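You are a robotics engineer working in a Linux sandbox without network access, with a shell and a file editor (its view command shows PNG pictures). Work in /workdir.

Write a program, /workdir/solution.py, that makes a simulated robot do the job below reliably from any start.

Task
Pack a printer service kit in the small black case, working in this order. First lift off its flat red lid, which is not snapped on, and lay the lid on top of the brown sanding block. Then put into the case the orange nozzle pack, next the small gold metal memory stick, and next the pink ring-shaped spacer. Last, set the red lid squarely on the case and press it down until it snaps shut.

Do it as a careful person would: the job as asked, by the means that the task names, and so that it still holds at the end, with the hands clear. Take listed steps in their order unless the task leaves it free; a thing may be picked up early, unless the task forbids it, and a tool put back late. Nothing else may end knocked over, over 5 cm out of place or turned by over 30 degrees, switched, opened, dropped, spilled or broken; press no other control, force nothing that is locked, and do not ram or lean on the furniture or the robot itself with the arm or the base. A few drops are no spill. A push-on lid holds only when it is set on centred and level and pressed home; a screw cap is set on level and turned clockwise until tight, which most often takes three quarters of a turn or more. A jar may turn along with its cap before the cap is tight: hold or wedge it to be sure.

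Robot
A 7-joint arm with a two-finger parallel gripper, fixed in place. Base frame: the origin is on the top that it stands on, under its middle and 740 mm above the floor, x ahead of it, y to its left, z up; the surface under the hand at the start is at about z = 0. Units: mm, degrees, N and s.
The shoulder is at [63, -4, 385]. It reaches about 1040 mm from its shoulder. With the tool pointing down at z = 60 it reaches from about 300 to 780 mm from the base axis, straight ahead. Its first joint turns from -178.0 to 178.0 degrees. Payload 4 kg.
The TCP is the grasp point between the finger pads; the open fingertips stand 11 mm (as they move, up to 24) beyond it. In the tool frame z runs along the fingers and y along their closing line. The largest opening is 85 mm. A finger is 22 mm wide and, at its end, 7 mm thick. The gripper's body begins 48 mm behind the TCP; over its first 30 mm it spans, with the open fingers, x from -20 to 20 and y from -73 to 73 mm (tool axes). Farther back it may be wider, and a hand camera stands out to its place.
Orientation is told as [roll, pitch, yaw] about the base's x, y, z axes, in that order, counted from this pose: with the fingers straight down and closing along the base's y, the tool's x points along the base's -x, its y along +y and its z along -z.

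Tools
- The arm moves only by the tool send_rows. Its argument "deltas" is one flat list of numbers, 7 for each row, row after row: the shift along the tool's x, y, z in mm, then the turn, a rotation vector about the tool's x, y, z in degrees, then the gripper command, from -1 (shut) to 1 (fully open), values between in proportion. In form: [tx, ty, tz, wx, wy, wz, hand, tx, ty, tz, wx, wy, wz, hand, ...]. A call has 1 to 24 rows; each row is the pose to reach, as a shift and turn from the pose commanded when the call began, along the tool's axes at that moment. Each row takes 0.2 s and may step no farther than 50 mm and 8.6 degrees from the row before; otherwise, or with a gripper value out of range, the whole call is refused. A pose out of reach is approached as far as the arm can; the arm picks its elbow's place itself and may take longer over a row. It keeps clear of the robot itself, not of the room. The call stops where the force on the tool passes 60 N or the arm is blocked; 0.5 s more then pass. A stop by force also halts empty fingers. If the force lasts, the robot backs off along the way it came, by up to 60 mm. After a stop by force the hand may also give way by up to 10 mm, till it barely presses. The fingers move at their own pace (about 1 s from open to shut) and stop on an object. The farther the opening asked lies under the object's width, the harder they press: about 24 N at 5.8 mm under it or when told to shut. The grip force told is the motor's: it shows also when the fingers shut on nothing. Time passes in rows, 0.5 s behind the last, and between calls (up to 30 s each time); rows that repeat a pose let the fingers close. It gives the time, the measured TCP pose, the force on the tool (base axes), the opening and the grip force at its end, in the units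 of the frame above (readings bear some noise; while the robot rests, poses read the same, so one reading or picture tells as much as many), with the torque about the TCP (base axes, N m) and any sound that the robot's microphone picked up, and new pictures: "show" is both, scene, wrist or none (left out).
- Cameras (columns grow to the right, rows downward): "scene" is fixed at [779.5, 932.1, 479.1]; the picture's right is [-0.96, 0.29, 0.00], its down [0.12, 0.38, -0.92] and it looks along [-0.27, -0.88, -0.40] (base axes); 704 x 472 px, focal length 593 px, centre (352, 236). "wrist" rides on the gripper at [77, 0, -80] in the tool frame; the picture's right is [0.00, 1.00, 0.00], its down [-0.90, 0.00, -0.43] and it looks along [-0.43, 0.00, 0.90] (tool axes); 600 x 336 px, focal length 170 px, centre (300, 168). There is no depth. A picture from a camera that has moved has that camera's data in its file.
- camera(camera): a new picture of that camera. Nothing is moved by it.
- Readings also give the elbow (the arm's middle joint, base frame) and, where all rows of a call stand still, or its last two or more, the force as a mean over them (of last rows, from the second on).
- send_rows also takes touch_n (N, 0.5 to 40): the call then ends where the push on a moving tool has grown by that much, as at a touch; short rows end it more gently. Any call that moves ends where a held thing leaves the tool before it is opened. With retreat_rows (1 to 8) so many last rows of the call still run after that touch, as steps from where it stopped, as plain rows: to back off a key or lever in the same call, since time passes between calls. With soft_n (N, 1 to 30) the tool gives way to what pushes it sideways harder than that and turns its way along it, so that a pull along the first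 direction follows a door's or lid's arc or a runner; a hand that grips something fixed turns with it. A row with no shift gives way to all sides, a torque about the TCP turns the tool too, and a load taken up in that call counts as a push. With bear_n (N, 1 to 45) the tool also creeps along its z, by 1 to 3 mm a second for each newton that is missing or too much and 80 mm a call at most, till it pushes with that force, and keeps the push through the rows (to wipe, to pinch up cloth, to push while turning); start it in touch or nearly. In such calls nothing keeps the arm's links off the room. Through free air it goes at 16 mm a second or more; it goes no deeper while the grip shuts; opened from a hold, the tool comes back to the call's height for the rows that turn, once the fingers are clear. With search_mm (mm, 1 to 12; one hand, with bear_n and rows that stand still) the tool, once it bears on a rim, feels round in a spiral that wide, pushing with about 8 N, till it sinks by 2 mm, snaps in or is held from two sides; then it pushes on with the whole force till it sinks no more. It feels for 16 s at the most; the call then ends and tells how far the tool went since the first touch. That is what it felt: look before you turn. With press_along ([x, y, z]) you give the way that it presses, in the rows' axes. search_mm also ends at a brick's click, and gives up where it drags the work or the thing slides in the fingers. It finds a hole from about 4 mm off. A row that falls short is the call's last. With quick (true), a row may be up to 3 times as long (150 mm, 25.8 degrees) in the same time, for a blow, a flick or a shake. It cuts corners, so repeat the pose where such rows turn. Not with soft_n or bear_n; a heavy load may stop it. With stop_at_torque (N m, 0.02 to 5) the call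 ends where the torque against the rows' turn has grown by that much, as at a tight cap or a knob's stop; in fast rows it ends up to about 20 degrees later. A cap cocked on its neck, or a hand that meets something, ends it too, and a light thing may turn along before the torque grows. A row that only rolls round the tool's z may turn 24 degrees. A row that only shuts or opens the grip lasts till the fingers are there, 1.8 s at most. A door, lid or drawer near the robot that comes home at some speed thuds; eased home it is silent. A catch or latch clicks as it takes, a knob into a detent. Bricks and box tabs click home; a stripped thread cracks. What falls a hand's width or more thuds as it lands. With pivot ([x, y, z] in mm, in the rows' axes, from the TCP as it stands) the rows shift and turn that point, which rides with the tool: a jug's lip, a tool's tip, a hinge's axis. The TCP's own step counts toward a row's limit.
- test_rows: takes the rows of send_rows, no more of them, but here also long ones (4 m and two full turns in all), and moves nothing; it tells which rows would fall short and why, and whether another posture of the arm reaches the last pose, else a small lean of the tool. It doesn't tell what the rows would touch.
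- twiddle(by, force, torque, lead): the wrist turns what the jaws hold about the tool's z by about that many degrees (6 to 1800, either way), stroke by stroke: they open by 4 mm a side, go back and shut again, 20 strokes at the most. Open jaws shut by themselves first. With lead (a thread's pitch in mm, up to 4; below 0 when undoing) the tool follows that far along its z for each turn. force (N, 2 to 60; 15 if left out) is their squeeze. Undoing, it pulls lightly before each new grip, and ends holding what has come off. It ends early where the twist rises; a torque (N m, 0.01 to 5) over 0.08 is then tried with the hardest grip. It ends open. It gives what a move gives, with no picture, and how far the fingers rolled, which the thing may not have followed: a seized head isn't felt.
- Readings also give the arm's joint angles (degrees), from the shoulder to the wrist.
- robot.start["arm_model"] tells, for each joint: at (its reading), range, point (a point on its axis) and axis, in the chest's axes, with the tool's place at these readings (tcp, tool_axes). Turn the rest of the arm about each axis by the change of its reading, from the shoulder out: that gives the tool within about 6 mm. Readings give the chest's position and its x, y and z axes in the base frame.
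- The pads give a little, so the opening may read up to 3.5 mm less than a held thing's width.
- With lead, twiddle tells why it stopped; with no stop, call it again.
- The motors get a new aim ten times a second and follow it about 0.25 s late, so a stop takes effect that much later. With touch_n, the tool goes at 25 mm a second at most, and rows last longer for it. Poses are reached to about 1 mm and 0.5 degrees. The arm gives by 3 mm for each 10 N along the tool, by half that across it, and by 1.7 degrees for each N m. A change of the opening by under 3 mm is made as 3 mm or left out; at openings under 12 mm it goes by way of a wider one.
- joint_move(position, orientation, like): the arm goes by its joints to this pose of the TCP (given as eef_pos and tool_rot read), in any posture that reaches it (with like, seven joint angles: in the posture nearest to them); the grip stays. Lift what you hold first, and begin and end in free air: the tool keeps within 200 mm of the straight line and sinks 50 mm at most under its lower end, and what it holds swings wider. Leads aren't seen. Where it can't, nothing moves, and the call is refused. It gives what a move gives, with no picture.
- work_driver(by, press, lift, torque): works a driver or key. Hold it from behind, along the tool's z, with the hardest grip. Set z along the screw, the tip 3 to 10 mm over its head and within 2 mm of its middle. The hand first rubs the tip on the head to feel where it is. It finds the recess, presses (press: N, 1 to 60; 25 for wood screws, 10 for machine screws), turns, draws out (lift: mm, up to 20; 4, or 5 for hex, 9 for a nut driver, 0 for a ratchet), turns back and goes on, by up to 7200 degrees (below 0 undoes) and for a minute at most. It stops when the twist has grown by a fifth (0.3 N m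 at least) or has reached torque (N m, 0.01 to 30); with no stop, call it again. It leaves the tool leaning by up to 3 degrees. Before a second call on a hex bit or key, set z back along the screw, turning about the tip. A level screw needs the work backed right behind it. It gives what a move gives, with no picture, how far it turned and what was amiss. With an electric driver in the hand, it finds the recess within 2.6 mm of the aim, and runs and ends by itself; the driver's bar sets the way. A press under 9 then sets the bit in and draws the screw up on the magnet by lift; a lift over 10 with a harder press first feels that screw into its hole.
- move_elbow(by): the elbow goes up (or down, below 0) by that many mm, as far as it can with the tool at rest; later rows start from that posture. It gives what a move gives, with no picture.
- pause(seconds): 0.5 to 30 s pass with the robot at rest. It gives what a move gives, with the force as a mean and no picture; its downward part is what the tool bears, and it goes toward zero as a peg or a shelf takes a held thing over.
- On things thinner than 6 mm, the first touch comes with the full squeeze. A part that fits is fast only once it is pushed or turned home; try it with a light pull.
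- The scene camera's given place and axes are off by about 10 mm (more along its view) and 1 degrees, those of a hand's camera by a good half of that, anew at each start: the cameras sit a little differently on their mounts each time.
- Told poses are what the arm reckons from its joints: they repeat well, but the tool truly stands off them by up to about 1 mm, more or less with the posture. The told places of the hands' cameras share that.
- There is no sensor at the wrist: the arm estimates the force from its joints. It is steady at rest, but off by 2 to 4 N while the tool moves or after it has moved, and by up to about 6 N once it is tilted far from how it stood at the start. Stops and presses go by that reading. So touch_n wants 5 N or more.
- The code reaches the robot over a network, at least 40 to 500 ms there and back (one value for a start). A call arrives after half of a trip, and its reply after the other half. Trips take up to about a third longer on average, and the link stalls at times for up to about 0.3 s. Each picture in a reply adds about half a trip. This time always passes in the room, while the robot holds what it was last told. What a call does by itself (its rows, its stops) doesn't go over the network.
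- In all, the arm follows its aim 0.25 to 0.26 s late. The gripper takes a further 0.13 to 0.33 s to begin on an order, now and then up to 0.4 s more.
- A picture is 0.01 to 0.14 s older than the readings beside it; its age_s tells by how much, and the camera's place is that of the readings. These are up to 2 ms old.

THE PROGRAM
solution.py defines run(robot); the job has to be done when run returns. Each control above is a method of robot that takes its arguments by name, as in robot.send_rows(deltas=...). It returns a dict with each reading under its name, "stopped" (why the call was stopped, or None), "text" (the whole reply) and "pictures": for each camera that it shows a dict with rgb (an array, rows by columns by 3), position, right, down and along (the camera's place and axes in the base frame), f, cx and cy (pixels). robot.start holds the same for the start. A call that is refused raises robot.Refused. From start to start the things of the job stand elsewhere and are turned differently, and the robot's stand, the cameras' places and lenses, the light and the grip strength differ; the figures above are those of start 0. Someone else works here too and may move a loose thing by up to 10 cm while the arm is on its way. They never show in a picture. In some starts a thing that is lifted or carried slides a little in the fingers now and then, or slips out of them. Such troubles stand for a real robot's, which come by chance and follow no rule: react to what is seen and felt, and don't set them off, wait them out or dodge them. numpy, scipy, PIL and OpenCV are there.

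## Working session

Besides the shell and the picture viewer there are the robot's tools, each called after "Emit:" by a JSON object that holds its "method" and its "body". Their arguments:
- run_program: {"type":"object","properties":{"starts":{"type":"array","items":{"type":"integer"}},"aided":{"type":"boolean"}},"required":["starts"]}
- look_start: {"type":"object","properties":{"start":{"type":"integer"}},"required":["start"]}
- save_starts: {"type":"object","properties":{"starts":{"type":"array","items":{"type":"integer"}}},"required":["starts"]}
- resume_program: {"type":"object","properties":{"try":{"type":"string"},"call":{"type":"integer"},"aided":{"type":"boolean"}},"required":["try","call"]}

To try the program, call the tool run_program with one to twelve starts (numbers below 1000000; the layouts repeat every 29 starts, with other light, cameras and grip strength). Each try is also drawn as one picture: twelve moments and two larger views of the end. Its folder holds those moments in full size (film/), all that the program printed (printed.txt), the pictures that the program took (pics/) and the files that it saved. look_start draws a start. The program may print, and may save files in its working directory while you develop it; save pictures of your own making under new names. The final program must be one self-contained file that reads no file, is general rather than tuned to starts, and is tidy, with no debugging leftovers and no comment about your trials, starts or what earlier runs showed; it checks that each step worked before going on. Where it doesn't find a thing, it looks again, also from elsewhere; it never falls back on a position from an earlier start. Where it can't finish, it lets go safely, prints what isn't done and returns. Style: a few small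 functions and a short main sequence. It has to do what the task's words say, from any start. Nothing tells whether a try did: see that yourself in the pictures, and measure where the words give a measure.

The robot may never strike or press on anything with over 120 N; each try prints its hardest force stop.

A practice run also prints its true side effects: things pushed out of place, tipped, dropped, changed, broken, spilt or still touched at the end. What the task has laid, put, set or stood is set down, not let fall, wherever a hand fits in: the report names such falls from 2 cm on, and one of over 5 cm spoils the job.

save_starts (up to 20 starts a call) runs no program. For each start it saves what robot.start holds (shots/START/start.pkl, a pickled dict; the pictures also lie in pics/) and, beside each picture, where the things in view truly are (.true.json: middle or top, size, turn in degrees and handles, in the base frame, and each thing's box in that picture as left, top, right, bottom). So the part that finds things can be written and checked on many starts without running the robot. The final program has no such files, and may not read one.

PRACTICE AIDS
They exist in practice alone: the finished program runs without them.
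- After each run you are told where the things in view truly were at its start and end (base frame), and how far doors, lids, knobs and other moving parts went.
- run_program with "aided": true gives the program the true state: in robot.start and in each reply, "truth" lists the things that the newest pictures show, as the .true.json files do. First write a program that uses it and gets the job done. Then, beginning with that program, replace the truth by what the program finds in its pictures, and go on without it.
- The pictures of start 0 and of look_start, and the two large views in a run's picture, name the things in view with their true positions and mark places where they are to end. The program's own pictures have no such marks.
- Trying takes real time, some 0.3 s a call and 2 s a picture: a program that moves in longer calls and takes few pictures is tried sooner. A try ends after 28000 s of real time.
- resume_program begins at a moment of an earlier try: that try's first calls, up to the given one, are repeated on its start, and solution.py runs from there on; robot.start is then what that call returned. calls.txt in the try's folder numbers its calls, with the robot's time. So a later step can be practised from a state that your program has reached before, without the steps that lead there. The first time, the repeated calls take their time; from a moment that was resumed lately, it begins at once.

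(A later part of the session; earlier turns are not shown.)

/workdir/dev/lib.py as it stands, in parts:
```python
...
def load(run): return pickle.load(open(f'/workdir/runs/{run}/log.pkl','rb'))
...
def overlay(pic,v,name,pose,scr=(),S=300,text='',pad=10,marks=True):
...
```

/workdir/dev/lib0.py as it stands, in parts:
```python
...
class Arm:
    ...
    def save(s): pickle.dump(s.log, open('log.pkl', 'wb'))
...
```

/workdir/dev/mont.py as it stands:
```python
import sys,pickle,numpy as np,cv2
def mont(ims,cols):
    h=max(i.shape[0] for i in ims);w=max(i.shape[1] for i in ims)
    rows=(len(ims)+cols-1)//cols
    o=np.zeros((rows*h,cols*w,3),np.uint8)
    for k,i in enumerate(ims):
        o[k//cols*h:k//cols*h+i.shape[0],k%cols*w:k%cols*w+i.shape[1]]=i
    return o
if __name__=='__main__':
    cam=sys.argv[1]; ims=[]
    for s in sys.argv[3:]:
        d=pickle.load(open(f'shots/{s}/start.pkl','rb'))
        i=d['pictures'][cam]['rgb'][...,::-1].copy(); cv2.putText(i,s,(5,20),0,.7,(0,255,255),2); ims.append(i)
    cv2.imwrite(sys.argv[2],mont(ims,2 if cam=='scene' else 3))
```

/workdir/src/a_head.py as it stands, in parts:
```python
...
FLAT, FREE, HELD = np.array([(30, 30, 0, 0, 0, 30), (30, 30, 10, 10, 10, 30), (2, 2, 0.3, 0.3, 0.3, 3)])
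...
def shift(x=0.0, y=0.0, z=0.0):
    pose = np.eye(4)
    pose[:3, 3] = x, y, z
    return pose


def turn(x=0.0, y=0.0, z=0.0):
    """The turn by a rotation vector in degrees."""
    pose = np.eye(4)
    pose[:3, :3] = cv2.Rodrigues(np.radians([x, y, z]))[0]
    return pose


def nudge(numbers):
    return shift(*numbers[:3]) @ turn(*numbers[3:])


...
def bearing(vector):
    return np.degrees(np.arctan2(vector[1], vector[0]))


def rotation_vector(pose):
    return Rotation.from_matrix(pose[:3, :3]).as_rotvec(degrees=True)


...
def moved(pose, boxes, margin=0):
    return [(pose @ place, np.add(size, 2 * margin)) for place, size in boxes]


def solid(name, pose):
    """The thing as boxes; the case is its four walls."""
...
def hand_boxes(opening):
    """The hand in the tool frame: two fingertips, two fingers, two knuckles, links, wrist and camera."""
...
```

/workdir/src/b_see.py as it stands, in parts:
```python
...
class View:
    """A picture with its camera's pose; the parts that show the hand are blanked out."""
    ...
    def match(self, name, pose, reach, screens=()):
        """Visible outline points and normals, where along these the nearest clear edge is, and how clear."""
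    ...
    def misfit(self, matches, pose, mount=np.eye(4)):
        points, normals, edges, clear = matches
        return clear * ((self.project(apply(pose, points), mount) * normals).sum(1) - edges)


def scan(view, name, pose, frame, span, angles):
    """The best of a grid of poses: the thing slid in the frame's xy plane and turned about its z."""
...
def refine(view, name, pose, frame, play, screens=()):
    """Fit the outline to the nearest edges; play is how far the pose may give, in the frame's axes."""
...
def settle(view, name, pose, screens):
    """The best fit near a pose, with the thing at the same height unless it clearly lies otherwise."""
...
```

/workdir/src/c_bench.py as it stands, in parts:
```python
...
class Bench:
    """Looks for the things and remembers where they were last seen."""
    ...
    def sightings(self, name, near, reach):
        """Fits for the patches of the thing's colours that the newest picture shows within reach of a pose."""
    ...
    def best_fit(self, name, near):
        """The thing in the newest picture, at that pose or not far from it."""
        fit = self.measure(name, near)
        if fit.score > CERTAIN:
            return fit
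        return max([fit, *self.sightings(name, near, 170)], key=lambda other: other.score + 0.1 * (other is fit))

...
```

View /tmp/o.png

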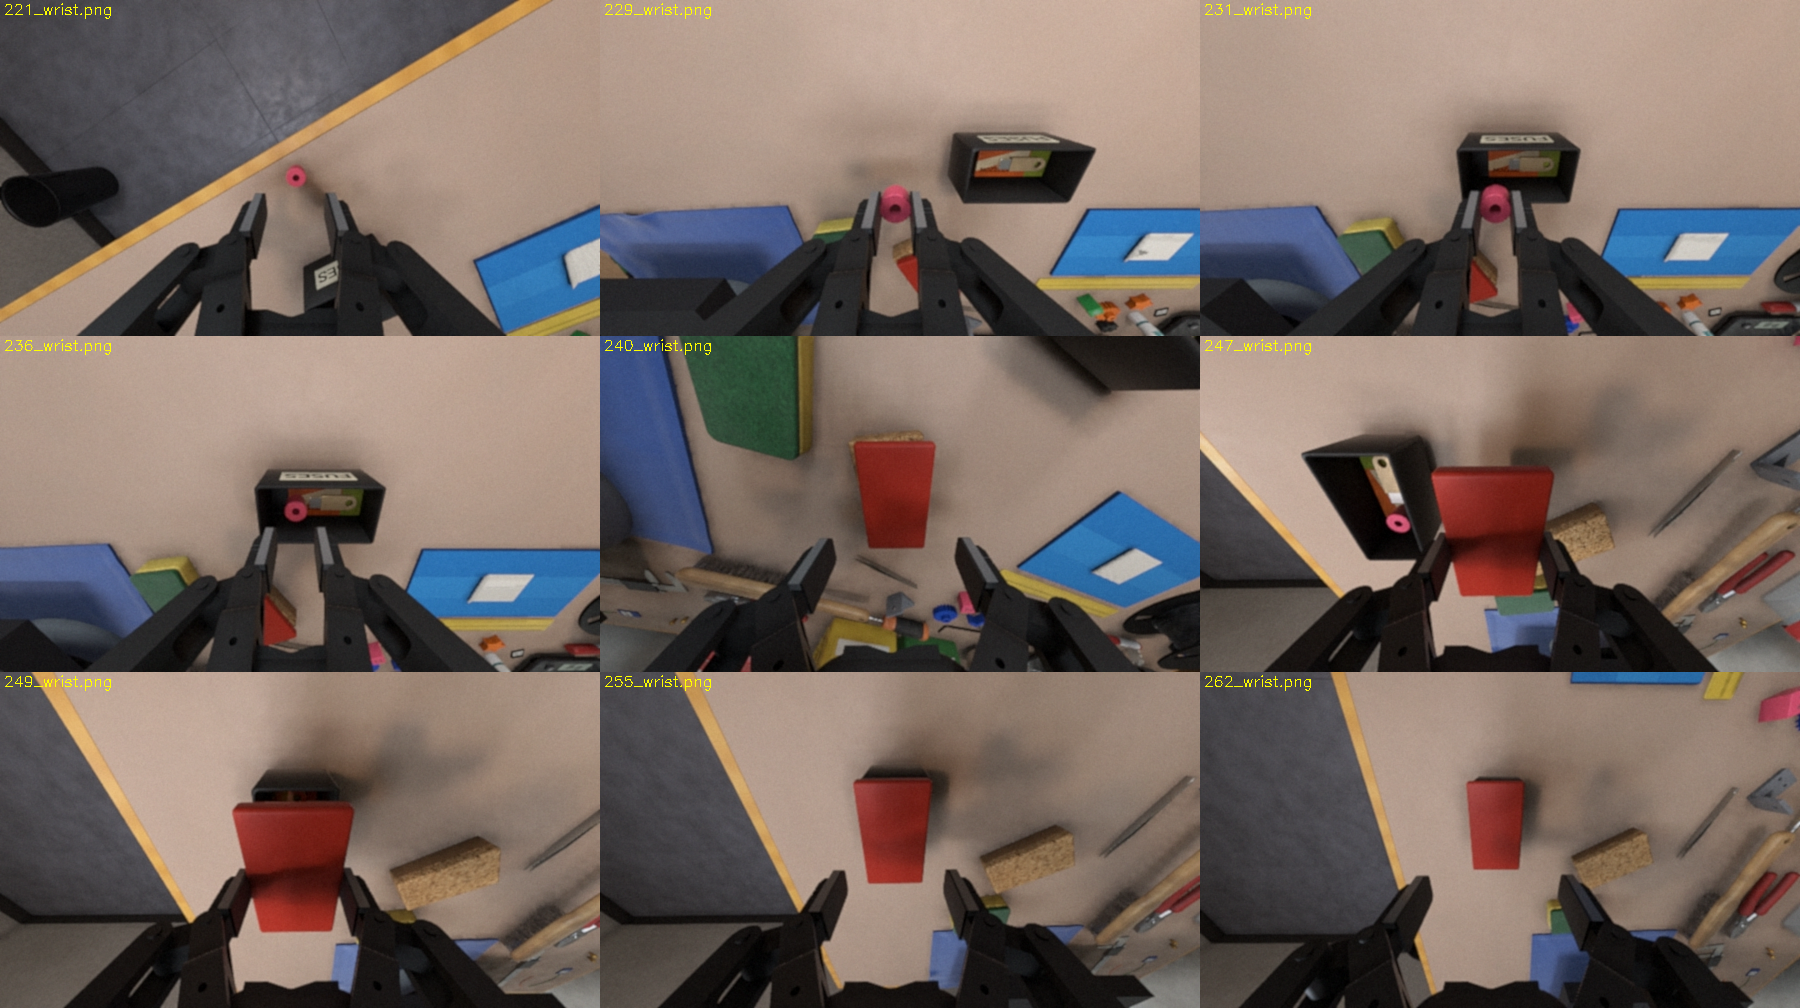

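```bash
cd /workdir && cat > /tmp/a.py <<'E'
import sys; sys.path.insert(0,'/workdir/dev')
from lib import *
d='/workdir/runs/070_start306'
fs=sorted(glob.glob(d+'/pics/*wrist.png'))
def pic(f):
    j=json.load(open(f[:-3]+'json')); j['rgb']=cv2.imread(f)[...,::-1]; return j
def tool(j):
    r,dn,al=(np.array(j[k]) for k in('right','down','along'))
    tx=-0.9*dn-0.43*al; tz=-0.43*dn+0.9*al; T=np.eye(4); T[:3,:3]=Rotation.from_matrix(np.array([tx,r,tz]).T).as_matrix(); T[:3,3]=np.array(j['position'])-77*tx+80*tz; return T
for f in fs[:14]:
    print(f[-13:], tool(pic(f))[:3,3].round())
lid=shift(449,348,67)@turn(z=180)
shots=[]
for f in fs[:12]:
    j=pic(f); T=tool(j)
    if norm(T[:2,3]-lid[:2,3])>110: continue
    v=View(j,np.eye(4),moved(T,hand_boxes(85)[:7],1))
    fit=settle(v,'lid',lid,[]); l=refine(v,'lid',fit.pose,shift(*lid[:3,3]),FREE)
    print(f[-13:],l.score)
    if l.score>.7: shots.append((v,v.match('lid',l.pose,1.5)))
shots=shots[-6:-1]
play=np.r_[8,8,8,1,1,1,FLAT]
def mis(n):
    m,c=nudge((n*play)[:6]),nudge((n*play)[6:])
    return np.concatenate([v.misfit(ma,lid@c,m) for v,ma in shots]+[n])
r=least_squares(mis,np.zeros(12),loss='soft_l1',f_scale=.4); print((r.x*play).round(2))
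mount=nudge((r.x*play)[:6]); np.save('/tmp/mount.npy',mount)
case=shift(450.5,348,30)@turn(z=180); ims=[]
for f in fs[-9:]:
    j=pic(f); T=tool(j); n=f[-13:-10]
    op={'247':62,'249':62,'255':68,'262':85}.get(n,24)
    v=View(j,mount,moved(T,hand_boxes(op)[:7],1)); scr=[]
    if n in('247','249'):
        L=shift(*T[:2,3],T[2,3]-10)@turn(z=180)
        fit=refine(v,'lid',scan(v,'lid',L,L,12,range(-6,7,2)),L,FREE); fit=refine(v,'lid',fit.pose,L,FREE)
        print('  held',fit.score,fit.pose[:3,3].round(1),T[:3,3].round(1)); scr=moved(np.eye(4),solid('lid',fit.pose),3)
        ims.append(overlay(j,v,'lid',fit.pose,S=400))
    if n in('255','262'):
        fit=settle(v,'lid',shift(450,351,67)@turn(z=180),[]); print('  lid',fit.score,fit.pose[:3,3].round(1)); scr=solid('lid',fit.pose)
    fit=settle(v,'case',case,scr); print(n,round(fit.score,2),fit.pose[:3,3].round(1),round(bearing(fit.pose[:,0]),1))
    if n in('229','231','236','247','249','255'): ims.append(overlay(j,v,'case',fit.pose,scr,S=400,text=n))
cv2.imwrite('/tmp/o.png',mont(ims,4))
E
OMP_NUM_THREADS=1 python3 /tmp/a.py
```

```text
000_wrist.png [429. 171. 285.]
001_wrist.png [429. 171. 285.]
005_wrist.png [366. 282. 259.]
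006_wrist.png [366. 282. 259.]
008_wrist.png [417. 327. 291.]
011_wrist.png [431. 338. 182.]
013_wrist.png [383. 300. 236.]
016_wrist.png [446. 349. 193.]
019_wrist.png [446. 350. 193.]
022_wrist.png [467. 366. 211.]
024_wrist.png [446. 350. 133.]
025_wrist.png [446. 350. 133.]
028_wrist.png [401. 220. 235.]
030_wrist.png [388. 193. 129.]
005_wrist.png 0.9846287768201498
006_wrist.png 0.9831352792724419
008_wrist.png 0.9821368750788964
011_wrist.png 0.9867232095725693
013_wrist.png 0.9840965246173532
016_wrist.png 0.9635728800195478
019_wrist.png 0.871471387617729
022_wrist.png 0.9324570977433959
024_wrist.png 0.9434957058820304
025_wrist.png 0.9494048285226172
[ 2.86  1.07 -1.16  0.37  0.28 -0.02 -0.02 -0.05  0.    0.    0.    0.3 ]
221 0 [450.1 342.2  30. ] 176.7
229 0.97 [450.8 347.6  30. ] -179.6
231 0.85 [450.4 347.4  30. ] -179.5
236 0.97 [450.7 347.3  30. ] -179.4
240 0 [436.5 341.4  30. ] -178.1
  held 0.9661794562375507 [451.6 247.2  92.3] [453.  247.4 105. ]
247 0.86 [450.  348.6  30. ] -179.5
  held 0.8641067925574596 [450.3 347.7  90.6] [451.6 348.  103.9]
249 0 [452.7 343.1  30. ] -174.7
  lid 0.8991680742170653 [449.7 350.   67. ]
255 0 [448.2 351.7  30. ] 176.3
  lid 0.9188573923646646 [450.1 350.7  67. ]
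262 0 [442.9 351.8  30. ] 180.0
```

View /tmp/o.png

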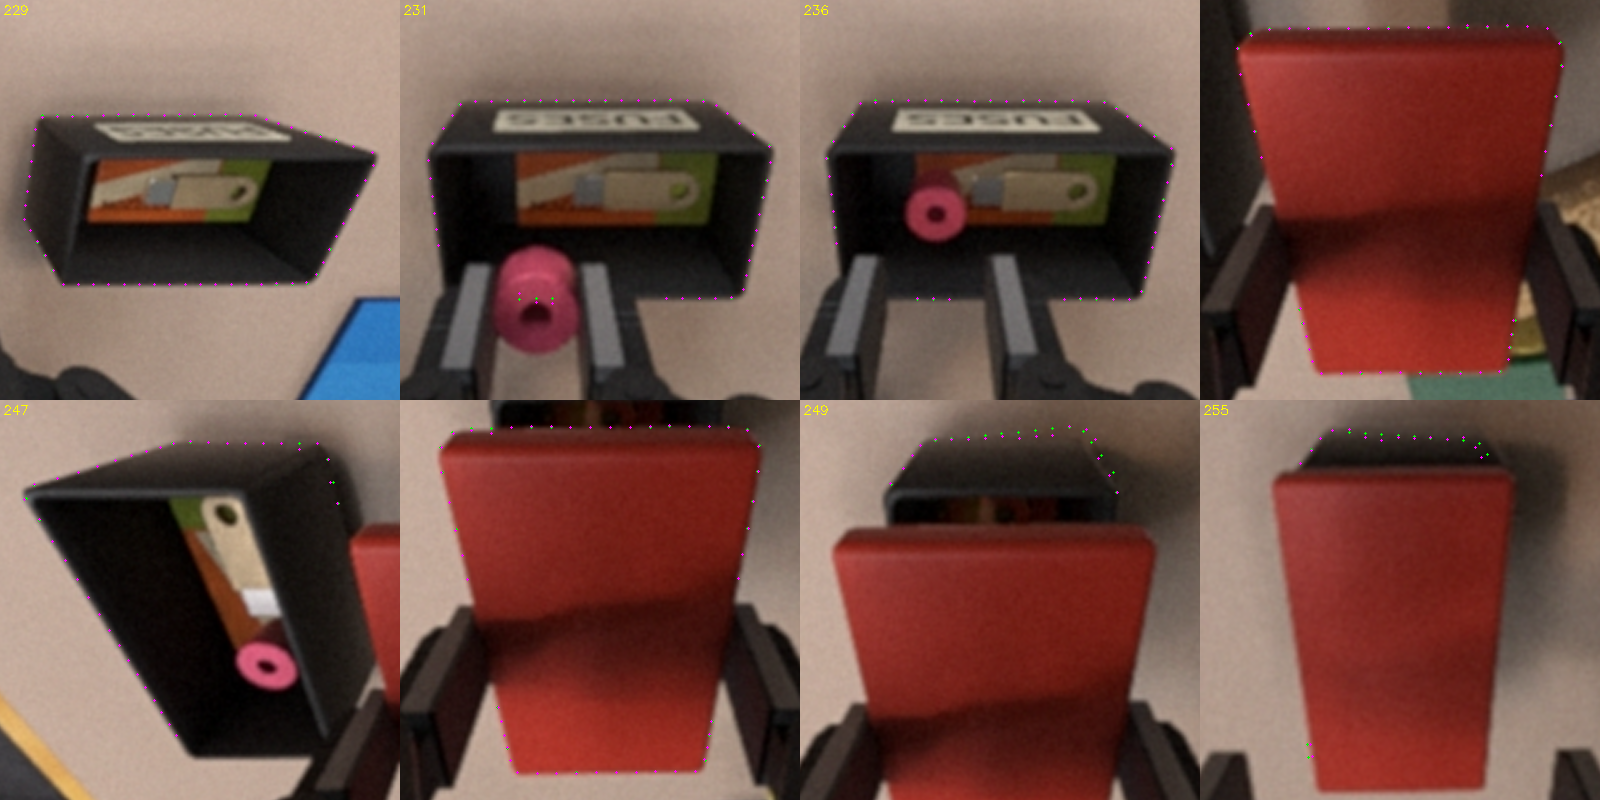

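```bash
cd /workdir && cat >> /tmp/a.py <<'E'
print('---')
for f in fs[-4:]:
    T=tool(pic(f)); print(f[-13:],T[:3,3].round(1),rotation_vector(T@turn(x=180)).round(2))
j=pic(fs[-3]); T=tool(j); v=View(j,mount,moved(T,hand_boxes(62)[:7],1))
L=shift(450.3,347.7,90.6)@turn(z=180)
arm=types.SimpleNamespace(tool=T,opening=62,load=('lid',inv(T)@L),dropped={'spacer'}); b=Bench(arm); b.poses={'case':shift(450.4,348,30)@turn(z=180.5)}; b.view=v; b.taken={'lid'}
fit=b.best_fit('case',b.poses['case']); print(fit.score,fit.pose[:3,3],bearing(fit.pose[:,0]))
for f in b.sightings('case',b.poses['case'],170): print(f.score,f.pose[:3,3])
E
OMP_NUM_THREADS=1 python3 /tmp/a.py | sed -n '/---/,$p'
```

```text
---
247_wrist.png [453.  247.4 105. ] [-0.39  7.97  0.57]
249_wrist.png [451.6 348.  103.9] [-0.13  8.29  0.02]
255_wrist.png [451.4 348.4 136.3] [-0.39  7.29  0.06]
262_wrist.png [450.4 349.5 177.3] [ 0.05 -0.03  0.48]
0 [450.72374104 346.82136185  30.        ] -178.56889184150845
0.034853341458913514 [541.18274368 330.96109319  30.        ]
```

Emit:
{"method": "run_program", "body": {"starts": [316,317,318,319,320,321,322,323,324,325,326,327]}}

```text
start 316: the program ran to its end; ended at 257 s after 149 calls; force stops 0; side effects: none; picture: runs/071_start316/film.png
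truly, at the start (base frame, mm): fuse case lid middle [552.0, 217.0, 67.0], turned -88.0 degrees; sanding block middle [437.0, 77.0, 15.0], turned -127.0 degrees; nozzle pack middle [722.0, 429.0, 9.0], turned 46.0 degrees; fuse case middle [552.0, 217.0, 30.0], turned -88.0 degrees; metal memory stick middle [194.0, 469.0, 3.0], turned 119.0 degrees; pink printed spacer middle [364.0, 220.0, 10.0], turned -166.0 degrees; sponge middle [250.0, 150.0, 16.0]
truly, at the end (base frame, mm): fuse case lid middle [554.0, 217.0, 66.0], turned -88.0 degrees; sanding block middle [437.0, 77.0, 15.0], turned -127.0 degrees; fuse case middle [554.0, 217.0, 30.0], turned -89.0 degrees; stuck first layer middle [750.0, 140.0, 9.0], turned 180.0 degrees; spare build plate middle [750.0, 140.0, 3.0], turned 180.0 degrees; pink printed cube middle [588.0, -38.0, 13.0], turned 116.0 degrees; ruler middle [750.0, 35.0, 2.0], turned 180.0 degrees; steel tweezers middle [434.0, -30.0, 4.0], turned 166.0 degrees; green printed cube middle [710.0, -15.0, 13.0], turned -143.0 degrees; tweezer leaf middle [437.0, -36.0, 4.0], turned to -0.0 degrees (shut 0.0, open 4.0); sponge middle [250.0, 150.0, 16.0]; blue printed hook middle [651.0, -73.0, 8.0], turned -106.0 degrees; blue printed gear middle [585.0, -100.0, 10.0], turned 79.0 degrees; grey printed bracket middle [490.0, -102.0, 18.0], turned -32.0 degrees; orange printed gear middle [765.0, -50.0, 10.0], turned 180.0 degrees; orange printed star middle [818.0, -19.0, 6.0], turned 153.0 degrees
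truly, parts that move: tweezer leaf turns from 0 (shut) to 4 (open) degrees: -0 at the start, -0 to -0 on the way, -0 at the end

start 317: the program ran to its end; ended at 245 s after 141 calls; force stops 0; side effects: none; picture: runs/071_start317/film.png
truly, at the start (base frame, mm): fuse case lid middle [489.0, 208.0, 67.0], turned 163.0 degrees; sanding block middle [346.0, 141.0, 15.0], turned 84.0 degrees; nozzle pack middle [543.0, 384.0, 9.0], turned 101.0 degrees; fuse case middle [490.0, 208.0, 30.0], turned 163.0 degrees; metal memory stick middle [430.0, 473.0, 3.0], turned -37.0 degrees; pink printed spacer middle [301.0, 453.0, 10.0], turned 1.0 degrees; orange filament spool middle [610.0, -330.0, 453.0], turned -140.0 degrees; masking tape middle [390.0, -330.0, 433.0], turned 180.0 degrees; insulating tape middle [280.0, -270.0, 430.0], turned 180.0 degrees; pink printed cube middle [588.0, 12.0, 13.0], turned 116.0 degrees; grey printed bracket middle [490.0, -52.0, 18.0], turned -32.0 degrees; blue printed gear middle [585.0, -50.0, 10.0], turned 79.0 degrees; cross screwdriver middle [480.0, -120.0, 15.0], turned -178.0 degrees; blue printed hook middle [651.0, -23.0, 8.0], turned -106.0 degrees; steel tweezers middle [434.0, 20.0, 4.0], turned 166.0 degrees; tweezer leaf middle [437.0, 14.0, 4.0], turned to -0.0 degrees (shut 0.0, open 4.0)
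truly, at the end (base frame, mm): fuse case lid middle [490.0, 209.0, 67.0], turned 163.0 degrees; sanding block middle [346.0, 141.0, 15.0], turned 84.0 degrees; fuse case middle [490.0, 209.0, 30.0], turned 163.0 degrees; steel tweezers middle [434.0, 20.0, 4.0], turned 166.0 degrees; tweezer leaf middle [437.0, 14.0, 4.0], turned to -0.0 degrees (shut 0.0, open 4.0); pink printed cube middle [588.0, 12.0, 13.0], turned 116.0 degrees; sponge middle [250.0, 200.0, 16.0]; grey printed bracket middle [490.0, -52.0, 18.0], turned -32.0 degrees; stuck first layer middle [750.0, 190.0, 9.0], turned 180.0 degrees; spare build plate middle [750.0, 190.0, 3.0], turned 180.0 degrees; blue printed gear middle [585.0, -50.0, 10.0], turned 79.0 degrees; green printed cube middle [710.0, 35.0, 13.0], turned -143.0 degrees; blue printed hook middle [651.0, -23.0, 8.0], turned -106.0 degrees; ruler middle [750.0, 85.0, 2.0], turned 180.0 degrees; cross screwdriver middle [480.0, -120.0, 15.0], turned -178.0 degrees; white printed spacer middle [698.0, -66.0, 10.0], turned 42.0 degrees
truly, parts that move: tweezer leaf turns from 0 (shut) to 4 (open) degrees: -0 at the start, -0 to -0 on the way, -0 at the end

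start 318: the program ran to its end; ended at 253 s after 144 calls; force stops 0; side effects: none; picture: runs/071_start318/film.png
truly, at the start (base frame, mm): fuse case lid middle [405.0, 219.0, 67.0], turned 138.0 degrees; sanding block middle [526.0, 69.0, 15.0], turned 24.0 degrees; nozzle pack middle [772.0, 401.0, 9.0], turned -8.0 degrees; fuse case middle [406.0, 219.0, 30.0], turned 138.0 degrees; metal memory stick middle [210.0, 430.0, 3.0], turned 26.0 degrees; pink printed spacer middle [276.0, 380.0, 10.0], turned -160.0 degrees; pink printed cube middle [588.0, -38.0, 13.0], turned 116.0 degrees; steel tweezers middle [434.0, -30.0, 4.0], turned 166.0 degrees; tweezer leaf middle [437.0, -36.0, 4.0], turned to -0.0 degrees (shut 0.0, open 4.0); stuck first layer middle [750.0, 140.0, 9.0], turned 180.0 degrees; spare build plate middle [750.0, 140.0, 3.0], turned 180.0 degrees; green printed cube middle [710.0, -15.0, 13.0], turned -143.0 degrees; grey printed bracket middle [490.0, -102.0, 18.0], turned -32.0 degrees; blue printed gear middle [585.0, -100.0, 10.0], turned 79.0 degrees; blue printed hook middle [651.0, -73.0, 8.0], turned -106.0 degrees; ruler middle [750.0, 35.0, 2.0], turned 180.0 degrees
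truly, at the end (base frame, mm): fuse case lid middle [404.0, 220.0, 66.0], turned 138.0 degrees; sanding block middle [526.0, 69.0, 15.0], turned 24.0 degrees; fuse case middle [404.0, 220.0, 30.0], turned 138.0 degrees; sponge middle [250.0, 150.0, 16.0]; steel tweezers middle [434.0, -30.0, 4.0], turned 166.0 degrees; tweezer leaf middle [437.0, -36.0, 4.0], turned to -0.0 degrees (shut 0.0, open 4.0); pink printed cube middle [588.0, -38.0, 13.0], turned 116.0 degrees; grey printed bracket middle [490.0, -102.0, 18.0], turned -32.0 degrees; stuck first layer middle [750.0, 140.0, 9.0], turned 180.0 degrees; spare build plate middle [750.0, 140.0, 3.0], turned 180.0 degrees; wire brush middle [300.0, -118.0, 20.0], turned -179.0 degrees; blue printed gear middle [585.0, -100.0, 10.0], turned 79.0 degrees; green printed cube middle [710.0, -15.0, 13.0], turned -143.0 degrees; blue printed hook middle [651.0, -73.0, 8.0], turned -106.0 degrees; ruler middle [750.0, 35.0, 2.0], turned 180.0 degrees; cross screwdriver middle [480.0, -170.0, 15.0], turned -178.0 degrees
truly, parts that move: tweezer leaf turns from 0 (shut) to 4 (open) degrees: -0 at the start, -0 to -0 on the way, -0 at the end

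start 319: the program ran to its end; ended at 292 s after 145 calls; force stops 0; side effects: none; picture: runs/071_start319/film.png
truly, at the start (base frame, mm): fuse case lid middle [525.0, 41.0, 67.0], turned 84.0 degrees; sanding block middle [407.0, 170.0, 15.0], turned 138.0 degrees; nozzle pack middle [810.0, 228.0, 9.0], turned 35.0 degrees; fuse case middle [525.0, 40.0, 30.0], turned 84.0 degrees; metal memory stick middle [355.0, 53.0, 3.0], turned -91.0 degrees; pink printed spacer middle [647.0, 414.0, 10.0], turned -1.0 degrees; orange filament spool middle [610.0, -430.0, 453.0], turned -140.0 degrees; grey printed bracket middle [490.0, -152.0, 18.0], turned -32.0 degrees; cross screwdriver middle [480.0, -220.0, 15.0], turned -178.0 degrees; blue printed gear middle [585.0, -150.0, 10.0], turned 79.0 degrees; pink printed cube middle [588.0, -88.0, 13.0], turned 116.0 degrees; steel tweezers middle [434.0, -80.0, 4.0], turned 166.0 degrees; tweezer leaf middle [437.0, -86.0, 4.0], turned to -0.0 degrees (shut 0.0, open 4.0); blue printed hook middle [651.0, -123.0, 8.0], turned -106.0 degrees; hex key middle [670.0, -215.0, 3.0], turned -175.0 degrees; white printed spacer middle [698.0, -166.0, 10.0], turned 42.0 degrees
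truly, at the end (base frame, mm): fuse case lid middle [527.0, 39.0, 67.0], turned 84.0 degrees; sanding block middle [407.0, 170.0, 15.0], turned 138.0 degrees; fuse case middle [527.0, 39.0, 30.0], turned 84.0 degrees; pink printed cube middle [588.0, -88.0, 13.0], turned 116.0 degrees; steel tweezers middle [434.0, -80.0, 4.0], turned 166.0 degrees; tweezer leaf middle [437.0, -86.0, 4.0], turned to -0.0 degrees (shut 0.0, open 4.0); grey printed bracket middle [490.0, -152.0, 18.0], turned -32.0 degrees; blue printed gear middle [585.0, -150.0, 10.0], turned 79.0 degrees; green printed cube middle [710.0, -65.0, 13.0], turned -143.0 degrees; blue printed hook middle [651.0, -123.0, 8.0], turned -106.0 degrees; stuck first layer middle [750.0, 90.0, 9.0], turned 180.0 degrees; spare build plate middle [750.0, 90.0, 3.0], turned 180.0 degrees; ruler middle [750.0, -15.0, 2.0], turned 180.0 degrees; cross screwdriver middle [480.0, -220.0, 15.0], turned -178.0 degrees; white printed spacer middle [698.0, -166.0, 10.0], turned 42.0 degrees; orange printed gear middle [765.0, -100.0, 10.0], turned 180.0 degrees
truly, parts that move: tweezer leaf turns from 0 (shut) to 4 (open) degrees: -0 at the start, -0 to -0 on the way, -0 at the end

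start 320: the program ran to its end; ended at 306 s after 140 calls; force stops 0; side effects: none; picture: runs/071_start320/film.png
truly, at the start (base frame, mm): fuse case lid middle [363.0, 228.0, 67.0], turned -57.0 degrees; sanding block middle [381.0, 68.0, 15.0], turned -62.0 degrees; nozzle pack middle [708.0, 428.0, 9.0], turned 170.0 degrees; fuse case middle [362.0, 228.0, 30.0], turned -57.0 degrees; metal memory stick middle [414.0, 406.0, 3.0], turned -171.0 degrees; pink printed spacer middle [470.0, 124.0, 10.0], turned 34.0 degrees; sponge middle [250.0, 150.0, 16.0]; steel tweezers middle [434.0, -30.0, 4.0], turned 166.0 degrees; tweezer leaf middle [437.0, -36.0, 4.0], turned to -0.0 degrees (shut 0.0, open 4.0); pink printed cube middle [588.0, -38.0, 13.0], turned 116.0 degrees
truly, at the end (base frame, mm): fuse case lid middle [364.0, 228.0, 67.0], turned -57.0 degrees; sanding block middle [381.0, 68.0, 15.0], turned -62.0 degrees; fuse case middle [364.0, 228.0, 30.0], turned -57.0 degrees; sponge middle [250.0, 150.0, 16.0]; tweezer leaf middle [437.0, -36.0, 4.0], turned to -0.0 degrees (shut 0.0, open 4.0); steel tweezers middle [434.0, -30.0, 4.0], turned 166.0 degrees; pink printed cube middle [588.0, -38.0, 13.0], turned 116.0 degrees; grey printed bracket middle [490.0, -102.0, 18.0], turned -32.0 degrees; wire brush middle [300.0, -118.0, 20.0], turned -179.0 degrees; microfibre cloth middle [23.0, 55.0, 3.0], its own corners [[173.0, 222.0, 3.0], [-142.0, 205.0, 4.0], [-128.0, -111.0, 3.0], [190.0, -96.0, 5.0]], 100% lying open; stuck first layer middle [750.0, 140.0, 9.0], turned 180.0 degrees; blue printed gear middle [585.0, -100.0, 10.0], turned 79.0 degrees; spare build plate middle [750.0, 140.0, 3.0], turned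 180.0 degrees
truly, parts that move: tweezer leaf turns from 0 (shut) to 4 (open) degrees: -0 at the start, -0 to -0 on the way, -0 at the end

start 321: the program ran to its end; ended at 276 s after 138 calls; force stops 0; side effects: none; picture: runs/071_start321/film.png
truly, at the start (base frame, mm): fuse case lid middle [388.0, 207.0, 67.0], turned 180.0 degrees; sanding block middle [526.0, 74.0, 15.0], turned 29.0 degrees; nozzle pack middle [394.0, 310.0, 9.0], turned 177.0 degrees; fuse case middle [388.0, 207.0, 30.0], turned 180.0 degrees; metal memory stick middle [240.0, 448.0, 3.0], turned -161.0 degrees; pink printed spacer middle [561.0, 393.0, 10.0], turned 130.0 degrees; orange filament spool middle [610.0, -380.0, 453.0], turned -140.0 degrees; grey printed bracket middle [490.0, -102.0, 18.0], turned -32.0 degrees; cross screwdriver middle [480.0, -170.0, 15.0], turned -178.0 degrees; blue printed gear middle [585.0, -100.0, 10.0], turned 79.0 degrees; pink printed cube middle [588.0, -38.0, 13.0], turned 116.0 degrees; masking tape middle [390.0, -380.0, 433.0], turned 180.0 degrees; steel tweezers middle [434.0, -30.0, 4.0], turned 166.0 degrees; tweezer leaf middle [437.0, -36.0, 4.0], turned to -0.0 degrees (shut 0.0, open 4.0); blue printed hook middle [651.0, -73.0, 8.0], turned -106.0 degrees; hex key middle [670.0, -165.0, 3.0], turned -175.0 degrees
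truly, at the end (base frame, mm): fuse case lid middle [389.0, 208.0, 66.0], turned 180.0 degrees; sanding block middle [526.0, 74.0, 15.0], turned 29.0 degrees; fuse case middle [389.0, 208.0, 30.0], turned 180.0 degrees; sponge middle [250.0, 150.0, 16.0]; tweezer leaf middle [437.0, -36.0, 4.0], turned to -0.0 degrees (shut 0.0, open 4.0); steel tweezers middle [434.0, -30.0, 4.0], turned 166.0 degrees; pink printed cube middle [588.0, -38.0, 13.0], turned 116.0 degrees; grey printed bracket middle [490.0, -102.0, 18.0], turned -32.0 degrees; wire brush middle [300.0, -118.0, 20.0], turned -179.0 degrees; blue printed gear middle [585.0, -100.0, 10.0], turned 79.0 degrees; stuck first layer middle [750.0, 140.0, 9.0], turned 180.0 degrees; spare build plate middle [750.0, 140.0, 3.0], turned 180.0 degrees; green printed cube middle [710.0, -15.0, 13.0], turned -143.0 degrees; blue printed hook middle [651.0, -73.0, 8.0], turned -106.0 degrees; cross screwdriver middle [480.0, -170.0, 15.0], turned -178.0 degrees; microfibre cloth middle [23.0, 55.0, 3.0], its own corners [[173.0, 222.0, 3.0], [-142.0, 205.0, 4.0], [-128.0, -111.0, 3.0], [190.0, -96.0, 5.0]], 100% lying open
truly, parts that move: tweezer leaf turns from 0 (shut) to 4 (open) degrees: -0 at the start, -0 to -0 on the way, -0 at the end

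start 322: the program ran to its end; ended at 312 s after 151 calls; force stops 0; side effects: none; picture: runs/071_start322/film.png
truly, at the start (base frame, mm): fuse case lid middle [443.0, -104.0, 67.0], turned 98.0 degrees; sanding block middle [203.0, -221.0, 15.0], turned -116.0 degrees; nozzle pack middle [442.0, -274.0, 9.0], turned -173.0 degrees; fuse case middle [443.0, -105.0, 30.0], turned 98.0 degrees; metal memory stick middle [598.0, 2.0, 3.0], turned -44.0 degrees; pink printed spacer middle [433.0, 71.0, 10.0], turned -111.0 degrees; sponge middle [283.0, -71.0, 16.0]; stuck first layer middle [629.0, -431.0, 9.0], turned 135.0 degrees; steel tweezers middle [285.0, -328.0, 4.0], turned 121.0 degrees; tweezer leaf middle [284.0, -334.0, 4.0], turned to -0.0 degrees (shut 0.0, open 4.0); spare build plate middle [629.0, -431.0, 3.0], turned 135.0 degrees; pink printed cube middle [389.0, -443.0, 13.0], turned 71.0 degrees
truly, at the end (base frame, mm): fuse case lid middle [444.0, -105.0, 67.0], turned 99.0 degrees; sanding block middle [203.0, -221.0, 15.0], turned -115.0 degrees; fuse case middle [444.0, -105.0, 30.0], turned 98.0 degrees; sponge middle [283.0, -71.0, 16.0]; tweezer leaf middle [284.0, -334.0, 4.0], turned to -0.0 degrees (shut 0.0, open 4.0); steel tweezers middle [285.0, -328.0, 4.0], turned 121.0 degrees; grey printed bracket middle [274.0, -419.0, 18.0], turned -77.0 degrees; wire brush middle [129.0, -296.0, 20.0], turned 136.0 degrees; microfibre cloth middle [55.0, 22.0, 3.0], its own corners [[280.0, 35.0, 3.0], [45.0, 245.0, 4.0], [-169.0, 12.0, 3.0], [66.0, -203.0, 5.0]], 100% lying open
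truly, parts that move: tweezer leaf turns from 0 (shut) to 4 (open) degrees: -0 at the start, -0 to -0 on the way, -0 at the end; sliding caliper jaw slides from 0 (shut) to 150 (open) mm: 21 at the start, 21 to 21 on the way, 21 at the end

start 323: the program ran to its end; ended at 266 s after 141 calls; force stops 0; side effects: none; picture: runs/071_start323/film.png
truly, at the start (base frame, mm): fuse case lid middle [417.0, -105.0, 67.0], turned -132.0 degrees; sanding block middle [503.0, -193.0, 15.0], turned 156.0 degrees; nozzle pack middle [721.0, -103.0, 9.0], turned 86.0 degrees; fuse case middle [417.0, -104.0, 30.0], turned -132.0 degrees; metal memory stick middle [275.0, 95.0, 3.0], turned 110.0 degrees; pink printed spacer middle [595.0, -50.0, 10.0], turned 112.0 degrees; pink printed cube middle [389.0, -443.0, 13.0], turned 71.0 degrees; steel tweezers middle [285.0, -328.0, 4.0], turned 121.0 degrees; tweezer leaf middle [284.0, -334.0, 4.0], turned to -0.0 degrees (shut 0.0, open 4.0); grey printed bracket middle [274.0, -419.0, 18.0], turned -77.0 degrees; blue printed gear middle [343.0, -484.0, 10.0], turned 34.0 degrees; blue printed hook middle [408.0, -512.0, 8.0], turned -151.0 degrees; green printed cube middle [491.0, -513.0, 13.0], turned 172.0 degrees; cross screwdriver middle [219.0, -460.0, 15.0], turned 137.0 degrees; white printed spacer middle [412.0, -576.0, 10.0], turned -3.0 degrees; ruler middle [555.0, -506.0, 2.0], turned 135.0 degrees
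truly, at the end (base frame, mm): fuse case lid middle [417.0, -105.0, 67.0], turned -132.0 degrees; sanding block middle [503.0, -193.0, 15.0], turned 156.0 degrees; fuse case middle [417.0, -105.0, 30.0], turned -132.0 degrees; sponge middle [283.0, -71.0, 16.0]; tweezer leaf middle [284.0, -334.0, 4.0], turned to -0.0 degrees (shut 0.0, open 4.0); steel tweezers middle [285.0, -328.0, 4.0], turned 121.0 degrees; pink printed cube middle [389.0, -443.0, 13.0], turned 71.0 degrees; grey printed bracket middle [274.0, -419.0, 18.0], turned -77.0 degrees; wire brush middle [129.0, -296.0, 20.0], turned 136.0 degrees; microfibre cloth middle [55.0, 22.0, 3.0], its own corners [[280.0, 35.0, 3.0], [45.0, 245.0, 4.0], [-169.0, 12.0, 3.0], [66.0, -203.0, 5.0]], 100% lying open; blue printed gear middle [343.0, -484.0, 10.0], turned 34.0 degrees; stuck first layer middle [629.0, -431.0, 9.0], turned 135.0 degrees; spare build plate middle [629.0, -431.0, 3.0], turned 135.0 degrees; cross screwdriver middle [219.0, -460.0, 15.0], turned 137.0 degrees; blue printed hook middle [408.0, -512.0, 8.0], turned -151.0 degrees; green printed cube middle [491.0, -513.0, 13.0], turned 172.0 degrees
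truly, parts that move: tweezer leaf turns from 0 (shut) to 4 (open) degrees: -0 at the start, -0 to -0 on the way, -0 at the end

start 324: the program ran to its end; ended at 404 s after 221 calls; force stops 0; side effects: none; picture: runs/071_start324/film.png
truly, at the start (base frame, mm): fuse case lid middle [381.0, 246.0, 67.0], turned 0.0 degrees; sanding block middle [458.0, 137.0, 15.0], turned 79.0 degrees; nozzle pack middle [810.0, 345.0, 9.0], turned 21.0 degrees; fuse case middle [381.0, 246.0, 30.0], turned 0.0 degrees; metal memory stick middle [420.0, 306.0, 3.0], turned -21.0 degrees; pink printed spacer middle [480.0, 518.0, 10.0], turned -161.0 degrees; sponge middle [250.0, 200.0, 16.0]; steel tweezers middle [434.0, 20.0, 4.0], turned 166.0 degrees; tweezer leaf middle [437.0, 14.0, 4.0], turned to -0.0 degrees (shut 0.0, open 4.0); pink printed cube middle [588.0, 12.0, 13.0], turned 116.0 degrees; stuck first layer middle [750.0, 190.0, 9.0], turned 180.0 degrees; spare build plate middle [750.0, 190.0, 3.0], turned 180.0 degrees; grey printed bracket middle [490.0, -52.0, 18.0], turned -32.0 degrees; green printed cube middle [710.0, 35.0, 13.0], turned -143.0 degrees; blue printed gear middle [585.0, -50.0, 10.0], turned 79.0 degrees; ruler middle [750.0, 85.0, 2.0], turned 180.0 degrees
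truly, at the end (base frame, mm): fuse case lid middle [379.0, 246.0, 67.0], turned 0.0 degrees; sanding block middle [458.0, 137.0, 15.0], turned 79.0 degrees; fuse case middle [379.0, 246.0, 30.0], turned 0.0 degrees; sponge middle [250.0, 200.0, 16.0]; tweezer leaf middle [437.0, 14.0, 4.0], turned to -0.0 degrees (shut 0.0, open 4.0); steel tweezers middle [434.0, 20.0, 4.0], turned 166.0 degrees; grey printed bracket middle [490.0, -52.0, 18.0], turned -32.0 degrees; pink printed cube middle [588.0, 12.0, 13.0], turned 116.0 degrees; wire brush middle [300.0, -68.0, 20.0], turned -179.0 degrees; blue printed gear middle [585.0, -50.0, 10.0], turned 79.0 degrees; stuck first layer middle [750.0, 190.0, 9.0], turned 180.0 degrees; spare build plate middle [750.0, 190.0, 3.0], turned 180.0 degrees; cross screwdriver middle [480.0, -120.0, 15.0], turned -178.0 degrees; microfibre cloth middle [23.0, 105.0, 3.0], its own corners [[174.0, 272.0, 3.0], [-142.0, 255.0, 4.0], [-128.0, -61.0, 3.0], [190.0, -46.0, 5.0]], 100% lying open; blue printed hook middle [651.0, -23.0, 8.0], turned -106.0 degrees; green printed cube middle [710.0, 35.0, 13.0], turned -143.0 degrees
truly, parts that move: tweezer leaf turns from 0 (shut) to 4 (open) degrees: -0 at the start, -0 to -0 on the way, -0 at the end; kitchen scale tare button slides from 0 (shut) to 2 (open) mm: -0 at the start, -0 to -0 on the way, -0 at the end
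Trying again: the fingers missed the pack.
Trying again: the pack has moved.
Trying again: the stick had to be moved first.
Trying again: the stick slipped out.
Trying again: the stick slipped out.

start 325: the program ran to its end; ended at 256 s after 139 calls; force stops 0; side effects: none; picture: runs/071_start325/film.png
truly, at the start (base frame, mm): fuse case lid middle [449.0, 362.0, 67.0], turned 180.0 degrees; sanding block middle [462.0, 145.0, 15.0], turned 48.0 degrees; nozzle pack middle [687.0, 361.0, 9.0], turned -141.0 degrees; fuse case middle [450.0, 362.0, 30.0], turned 180.0 degrees; metal memory stick middle [378.0, 521.0, 3.0], turned -160.0 degrees; pink printed spacer middle [595.0, 529.0, 10.0], turned 165.0 degrees; sponge middle [250.0, 200.0, 16.0]
truly, at the end (base frame, mm): fuse case lid middle [450.0, 363.0, 66.0], turned 180.0 degrees; sanding block middle [462.0, 145.0, 15.0], turned 48.0 degrees; fuse case middle [450.0, 363.0, 30.0], turned 180.0 degrees; sponge middle [250.0, 200.0, 16.0]; stuck first layer middle [750.0, 190.0, 9.0], turned 180.0 degrees; steel tweezers middle [434.0, 20.0, 4.0], turned 166.0 degrees; spare build plate middle [750.0, 190.0, 3.0], turned 180.0 degrees; tweezer leaf middle [437.0, 14.0, 4.0], turned to -0.0 degrees (shut 0.0, open 4.0); pink printed cube middle [588.0, 12.0, 13.0], turned 116.0 degrees; grey printed bracket middle [490.0, -52.0, 18.0], turned -32.0 degrees; ruler middle [750.0, 85.0, 2.0], turned 180.0 degrees
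truly, parts that move: tweezer leaf turns from 0 (shut) to 4 (open) degrees: -0 at the start, -0 to -0 on the way, -0 at the end

start 326: the program ran to its end; ended at 457 s after 210 calls; force stops 0; side effects: none; picture: runs/071_start326/film.png
truly, at the start (base frame, mm): fuse case lid middle [533.0, 204.0, 67.0], turned 149.0 degrees; sanding block middle [363.0, 115.0, 15.0], turned -50.0 degrees; nozzle pack middle [848.0, 286.0, 9.0], turned 102.0 degrees; fuse case middle [534.0, 204.0, 30.0], turned 149.0 degrees; metal memory stick middle [204.0, 392.0, 3.0], turned -143.0 degrees; pink printed spacer middle [603.0, 428.0, 10.0], turned -37.0 degrees; sponge middle [250.0, 150.0, 16.0]
truly, at the end (base frame, mm): fuse case lid middle [534.0, 205.0, 66.0], turned 150.0 degrees; sanding block middle [363.0, 115.0, 15.0], turned -50.0 degrees; fuse case middle [534.0, 205.0, 30.0], turned 149.0 degrees; stuck first layer middle [750.0, 140.0, 9.0], turned 180.0 degrees; spare build plate middle [750.0, 140.0, 3.0], turned 180.0 degrees; pink printed cube middle [588.0, -38.0, 13.0], turned 116.0 degrees; steel tweezers middle [434.0, -30.0, 4.0], turned 166.0 degrees; tweezer leaf middle [437.0, -36.0, 4.0], turned to -0.0 degrees (shut 0.0, open 4.0); green printed cube middle [710.0, -15.0, 13.0], turned -143.0 degrees; ruler middle [750.0, 35.0, 2.0], turned 180.0 degrees; sponge middle [250.0, 150.0, 16.0]; blue printed hook middle [651.0, -73.0, 8.0], turned -106.0 degrees; grey printed bracket middle [490.0, -102.0, 18.0], turned -32.0 degrees; blue printed gear middle [585.0, -100.0, 10.0], turned 79.0 degrees; orange printed gear middle [765.0, -50.0, 10.0], turned 180.0 degrees; white printed spacer middle [698.0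, -116.0, 10.0], turned 42.0 degrees
truly, parts that move: tweezer leaf turns from 0 (shut) to 4 (open) degrees: -0 at the start, -0 to -0 on the way, -0 at the end; kitchen scale tare button slides from 0 (shut) to 2 (open) mm: -0 at the start, -0 to -0 on the way, -0 at the end
Trying again: the fingers missed the pack.
Trying again: the pack has moved.
Trying again: the pack slipped out.

start 327: the program ran to its end; ended at 314 s after 167 calls; force stops 0; side effects: none; picture: runs/071_start327/film.png
truly, at the start (base frame, mm): fuse case lid middle [247.0, -525.0, 67.0], turned -171.0 degrees; sanding block middle [65.0, -272.0, 15.0], turned -63.0 degrees; nozzle pack middle [391.0, -628.0, 9.0], turned -49.0 degrees; fuse case middle [248.0, -525.0, 30.0], turned -171.0 degrees; metal memory stick middle [504.0, -494.0, 3.0], turned -143.0 degrees; pink printed spacer middle [348.0, -307.0, 10.0], turned 31.0 degrees; cross screwdriver middle [-120.0, -480.0, 15.0], turned 92.0 degrees; grey printed bracket middle [-52.0, -490.0, 18.0], turned -122.0 degrees; tweezer leaf middle [14.0, -437.0, 4.0], turned to -0.0 degrees (shut 0.0, open 4.0); steel tweezers middle [20.0, -434.0, 4.0], turned 76.0 degrees; blue printed gear middle [-50.0, -585.0, 10.0], turned -11.0 degrees; parts bin middle [-285.0, -465.0, 63.0], turned 90.0 degrees; wire brush middle [-68.0, -300.0, 20.0], turned 91.0 degrees; pink printed cube middle [12.0, -588.0, 13.0], turned 26.0 degrees; pliers middle [-162.0, -259.0, 8.0], turned 90.0 degrees; lid middle [-300.0, -270.0, 59.0], turned 90.0 degrees
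truly, at the end (base frame, mm): fuse case lid middle [247.0, -526.0, 67.0], turned -171.0 degrees; sanding block middle [65.0, -272.0, 15.0], turned -63.0 degrees; fuse case middle [247.0, -526.0, 30.0], turned -171.0 degrees; stuck first layer middle [190.0, -750.0, 9.0], turned 90.0 degrees; spare build plate middle [190.0, -750.0, 3.0], turned 90.0 degrees; pink printed cube middle [12.0, -588.0, 13.0], turned 26.0 degrees; steel tweezers middle [20.0, -434.0, 4.0], turned 76.0 degrees; tweezer leaf middle [14.0, -437.0, 4.0], turned to -0.0 degrees (shut 0.0, open 4.0); sponge middle [200.0, -250.0, 16.0]; ruler middle [85.0, -750.0, 2.0], turned 90.0 degrees; grey printed bracket middle [-52.0, -490.0, 18.0], turned -122.0 degrees; blue printed hook middle [-23.0, -651.0, 8.0], turned 164.0 degrees; blue printed gear middle [-50.0, -585.0, 10.0], turned -11.0 degrees; white printed spacer middle [-66.0, -698.0, 10.0], turned -48.0 degrees; cross screwdriver middle [-120.0, -480.0, 15.0], turned 92.0 degrees; hex key middle [-115.0, -670.0, 3.0], turned 95.0 degrees
truly, parts that move: tweezer leaf turns from 0 (shut) to 4 (open) degrees: -0 at the start, -0 to -0 on the way, -0 at the end; sliding caliper jaw slides from 0 (shut) to 150 (open) mm: 21 at the start, 21 to 21 on the way, 21 at the end
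Trying again: the lid slipped out.
```

```bash
cd /workdir && OMP_NUM_THREADS=1 python3 dev/contents2.py 071; grep -l "Stopped" runs/071_*/printed.txt; cmp solution.py old/solution_069_final.py && echo same; for r in 069 070 071; do echo $r slipped-tries $(grep -l "slipped" runs/${r}_*/printed.txt | wc -l) missed-tries $(grep -l "missed" runs/${r}_*/printed.txt | wc -l) any $(grep -l "Trying" runs/${r}_*/printed.txt | wc -l); done; cat runs/069_*/printed.txt runs/070_*/printed.txt runs/071_*/printed.txt | sort | uniq -c
```

```text
same
069 slipped-tries 3 missed-tries 4 any 8
070 slipped-tries 8 missed-tries 4 any 8
071 slipped-tries 3 missed-tries 2 any 3
      6 Trying again: the fingers missed the pack.
      1 Trying again: the fingers missed the spacer.
      3 Trying again: the fingers missed the stick.
      1 Trying again: the lid slipped out.
      5 Trying again: the pack had to be moved first.
      6 Trying again: the pack has moved.
      1 Trying again: the pack isn't in its place.
      7 Trying again: the pack slipped out.
      1 Trying again: the spacer has moved.
      1 Trying again: the spacer slipped out.
      2 Trying again: the stick had to be moved first.
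      3 Trying again: the stick has moved.
      6 Trying again: the stick slipped out.
```

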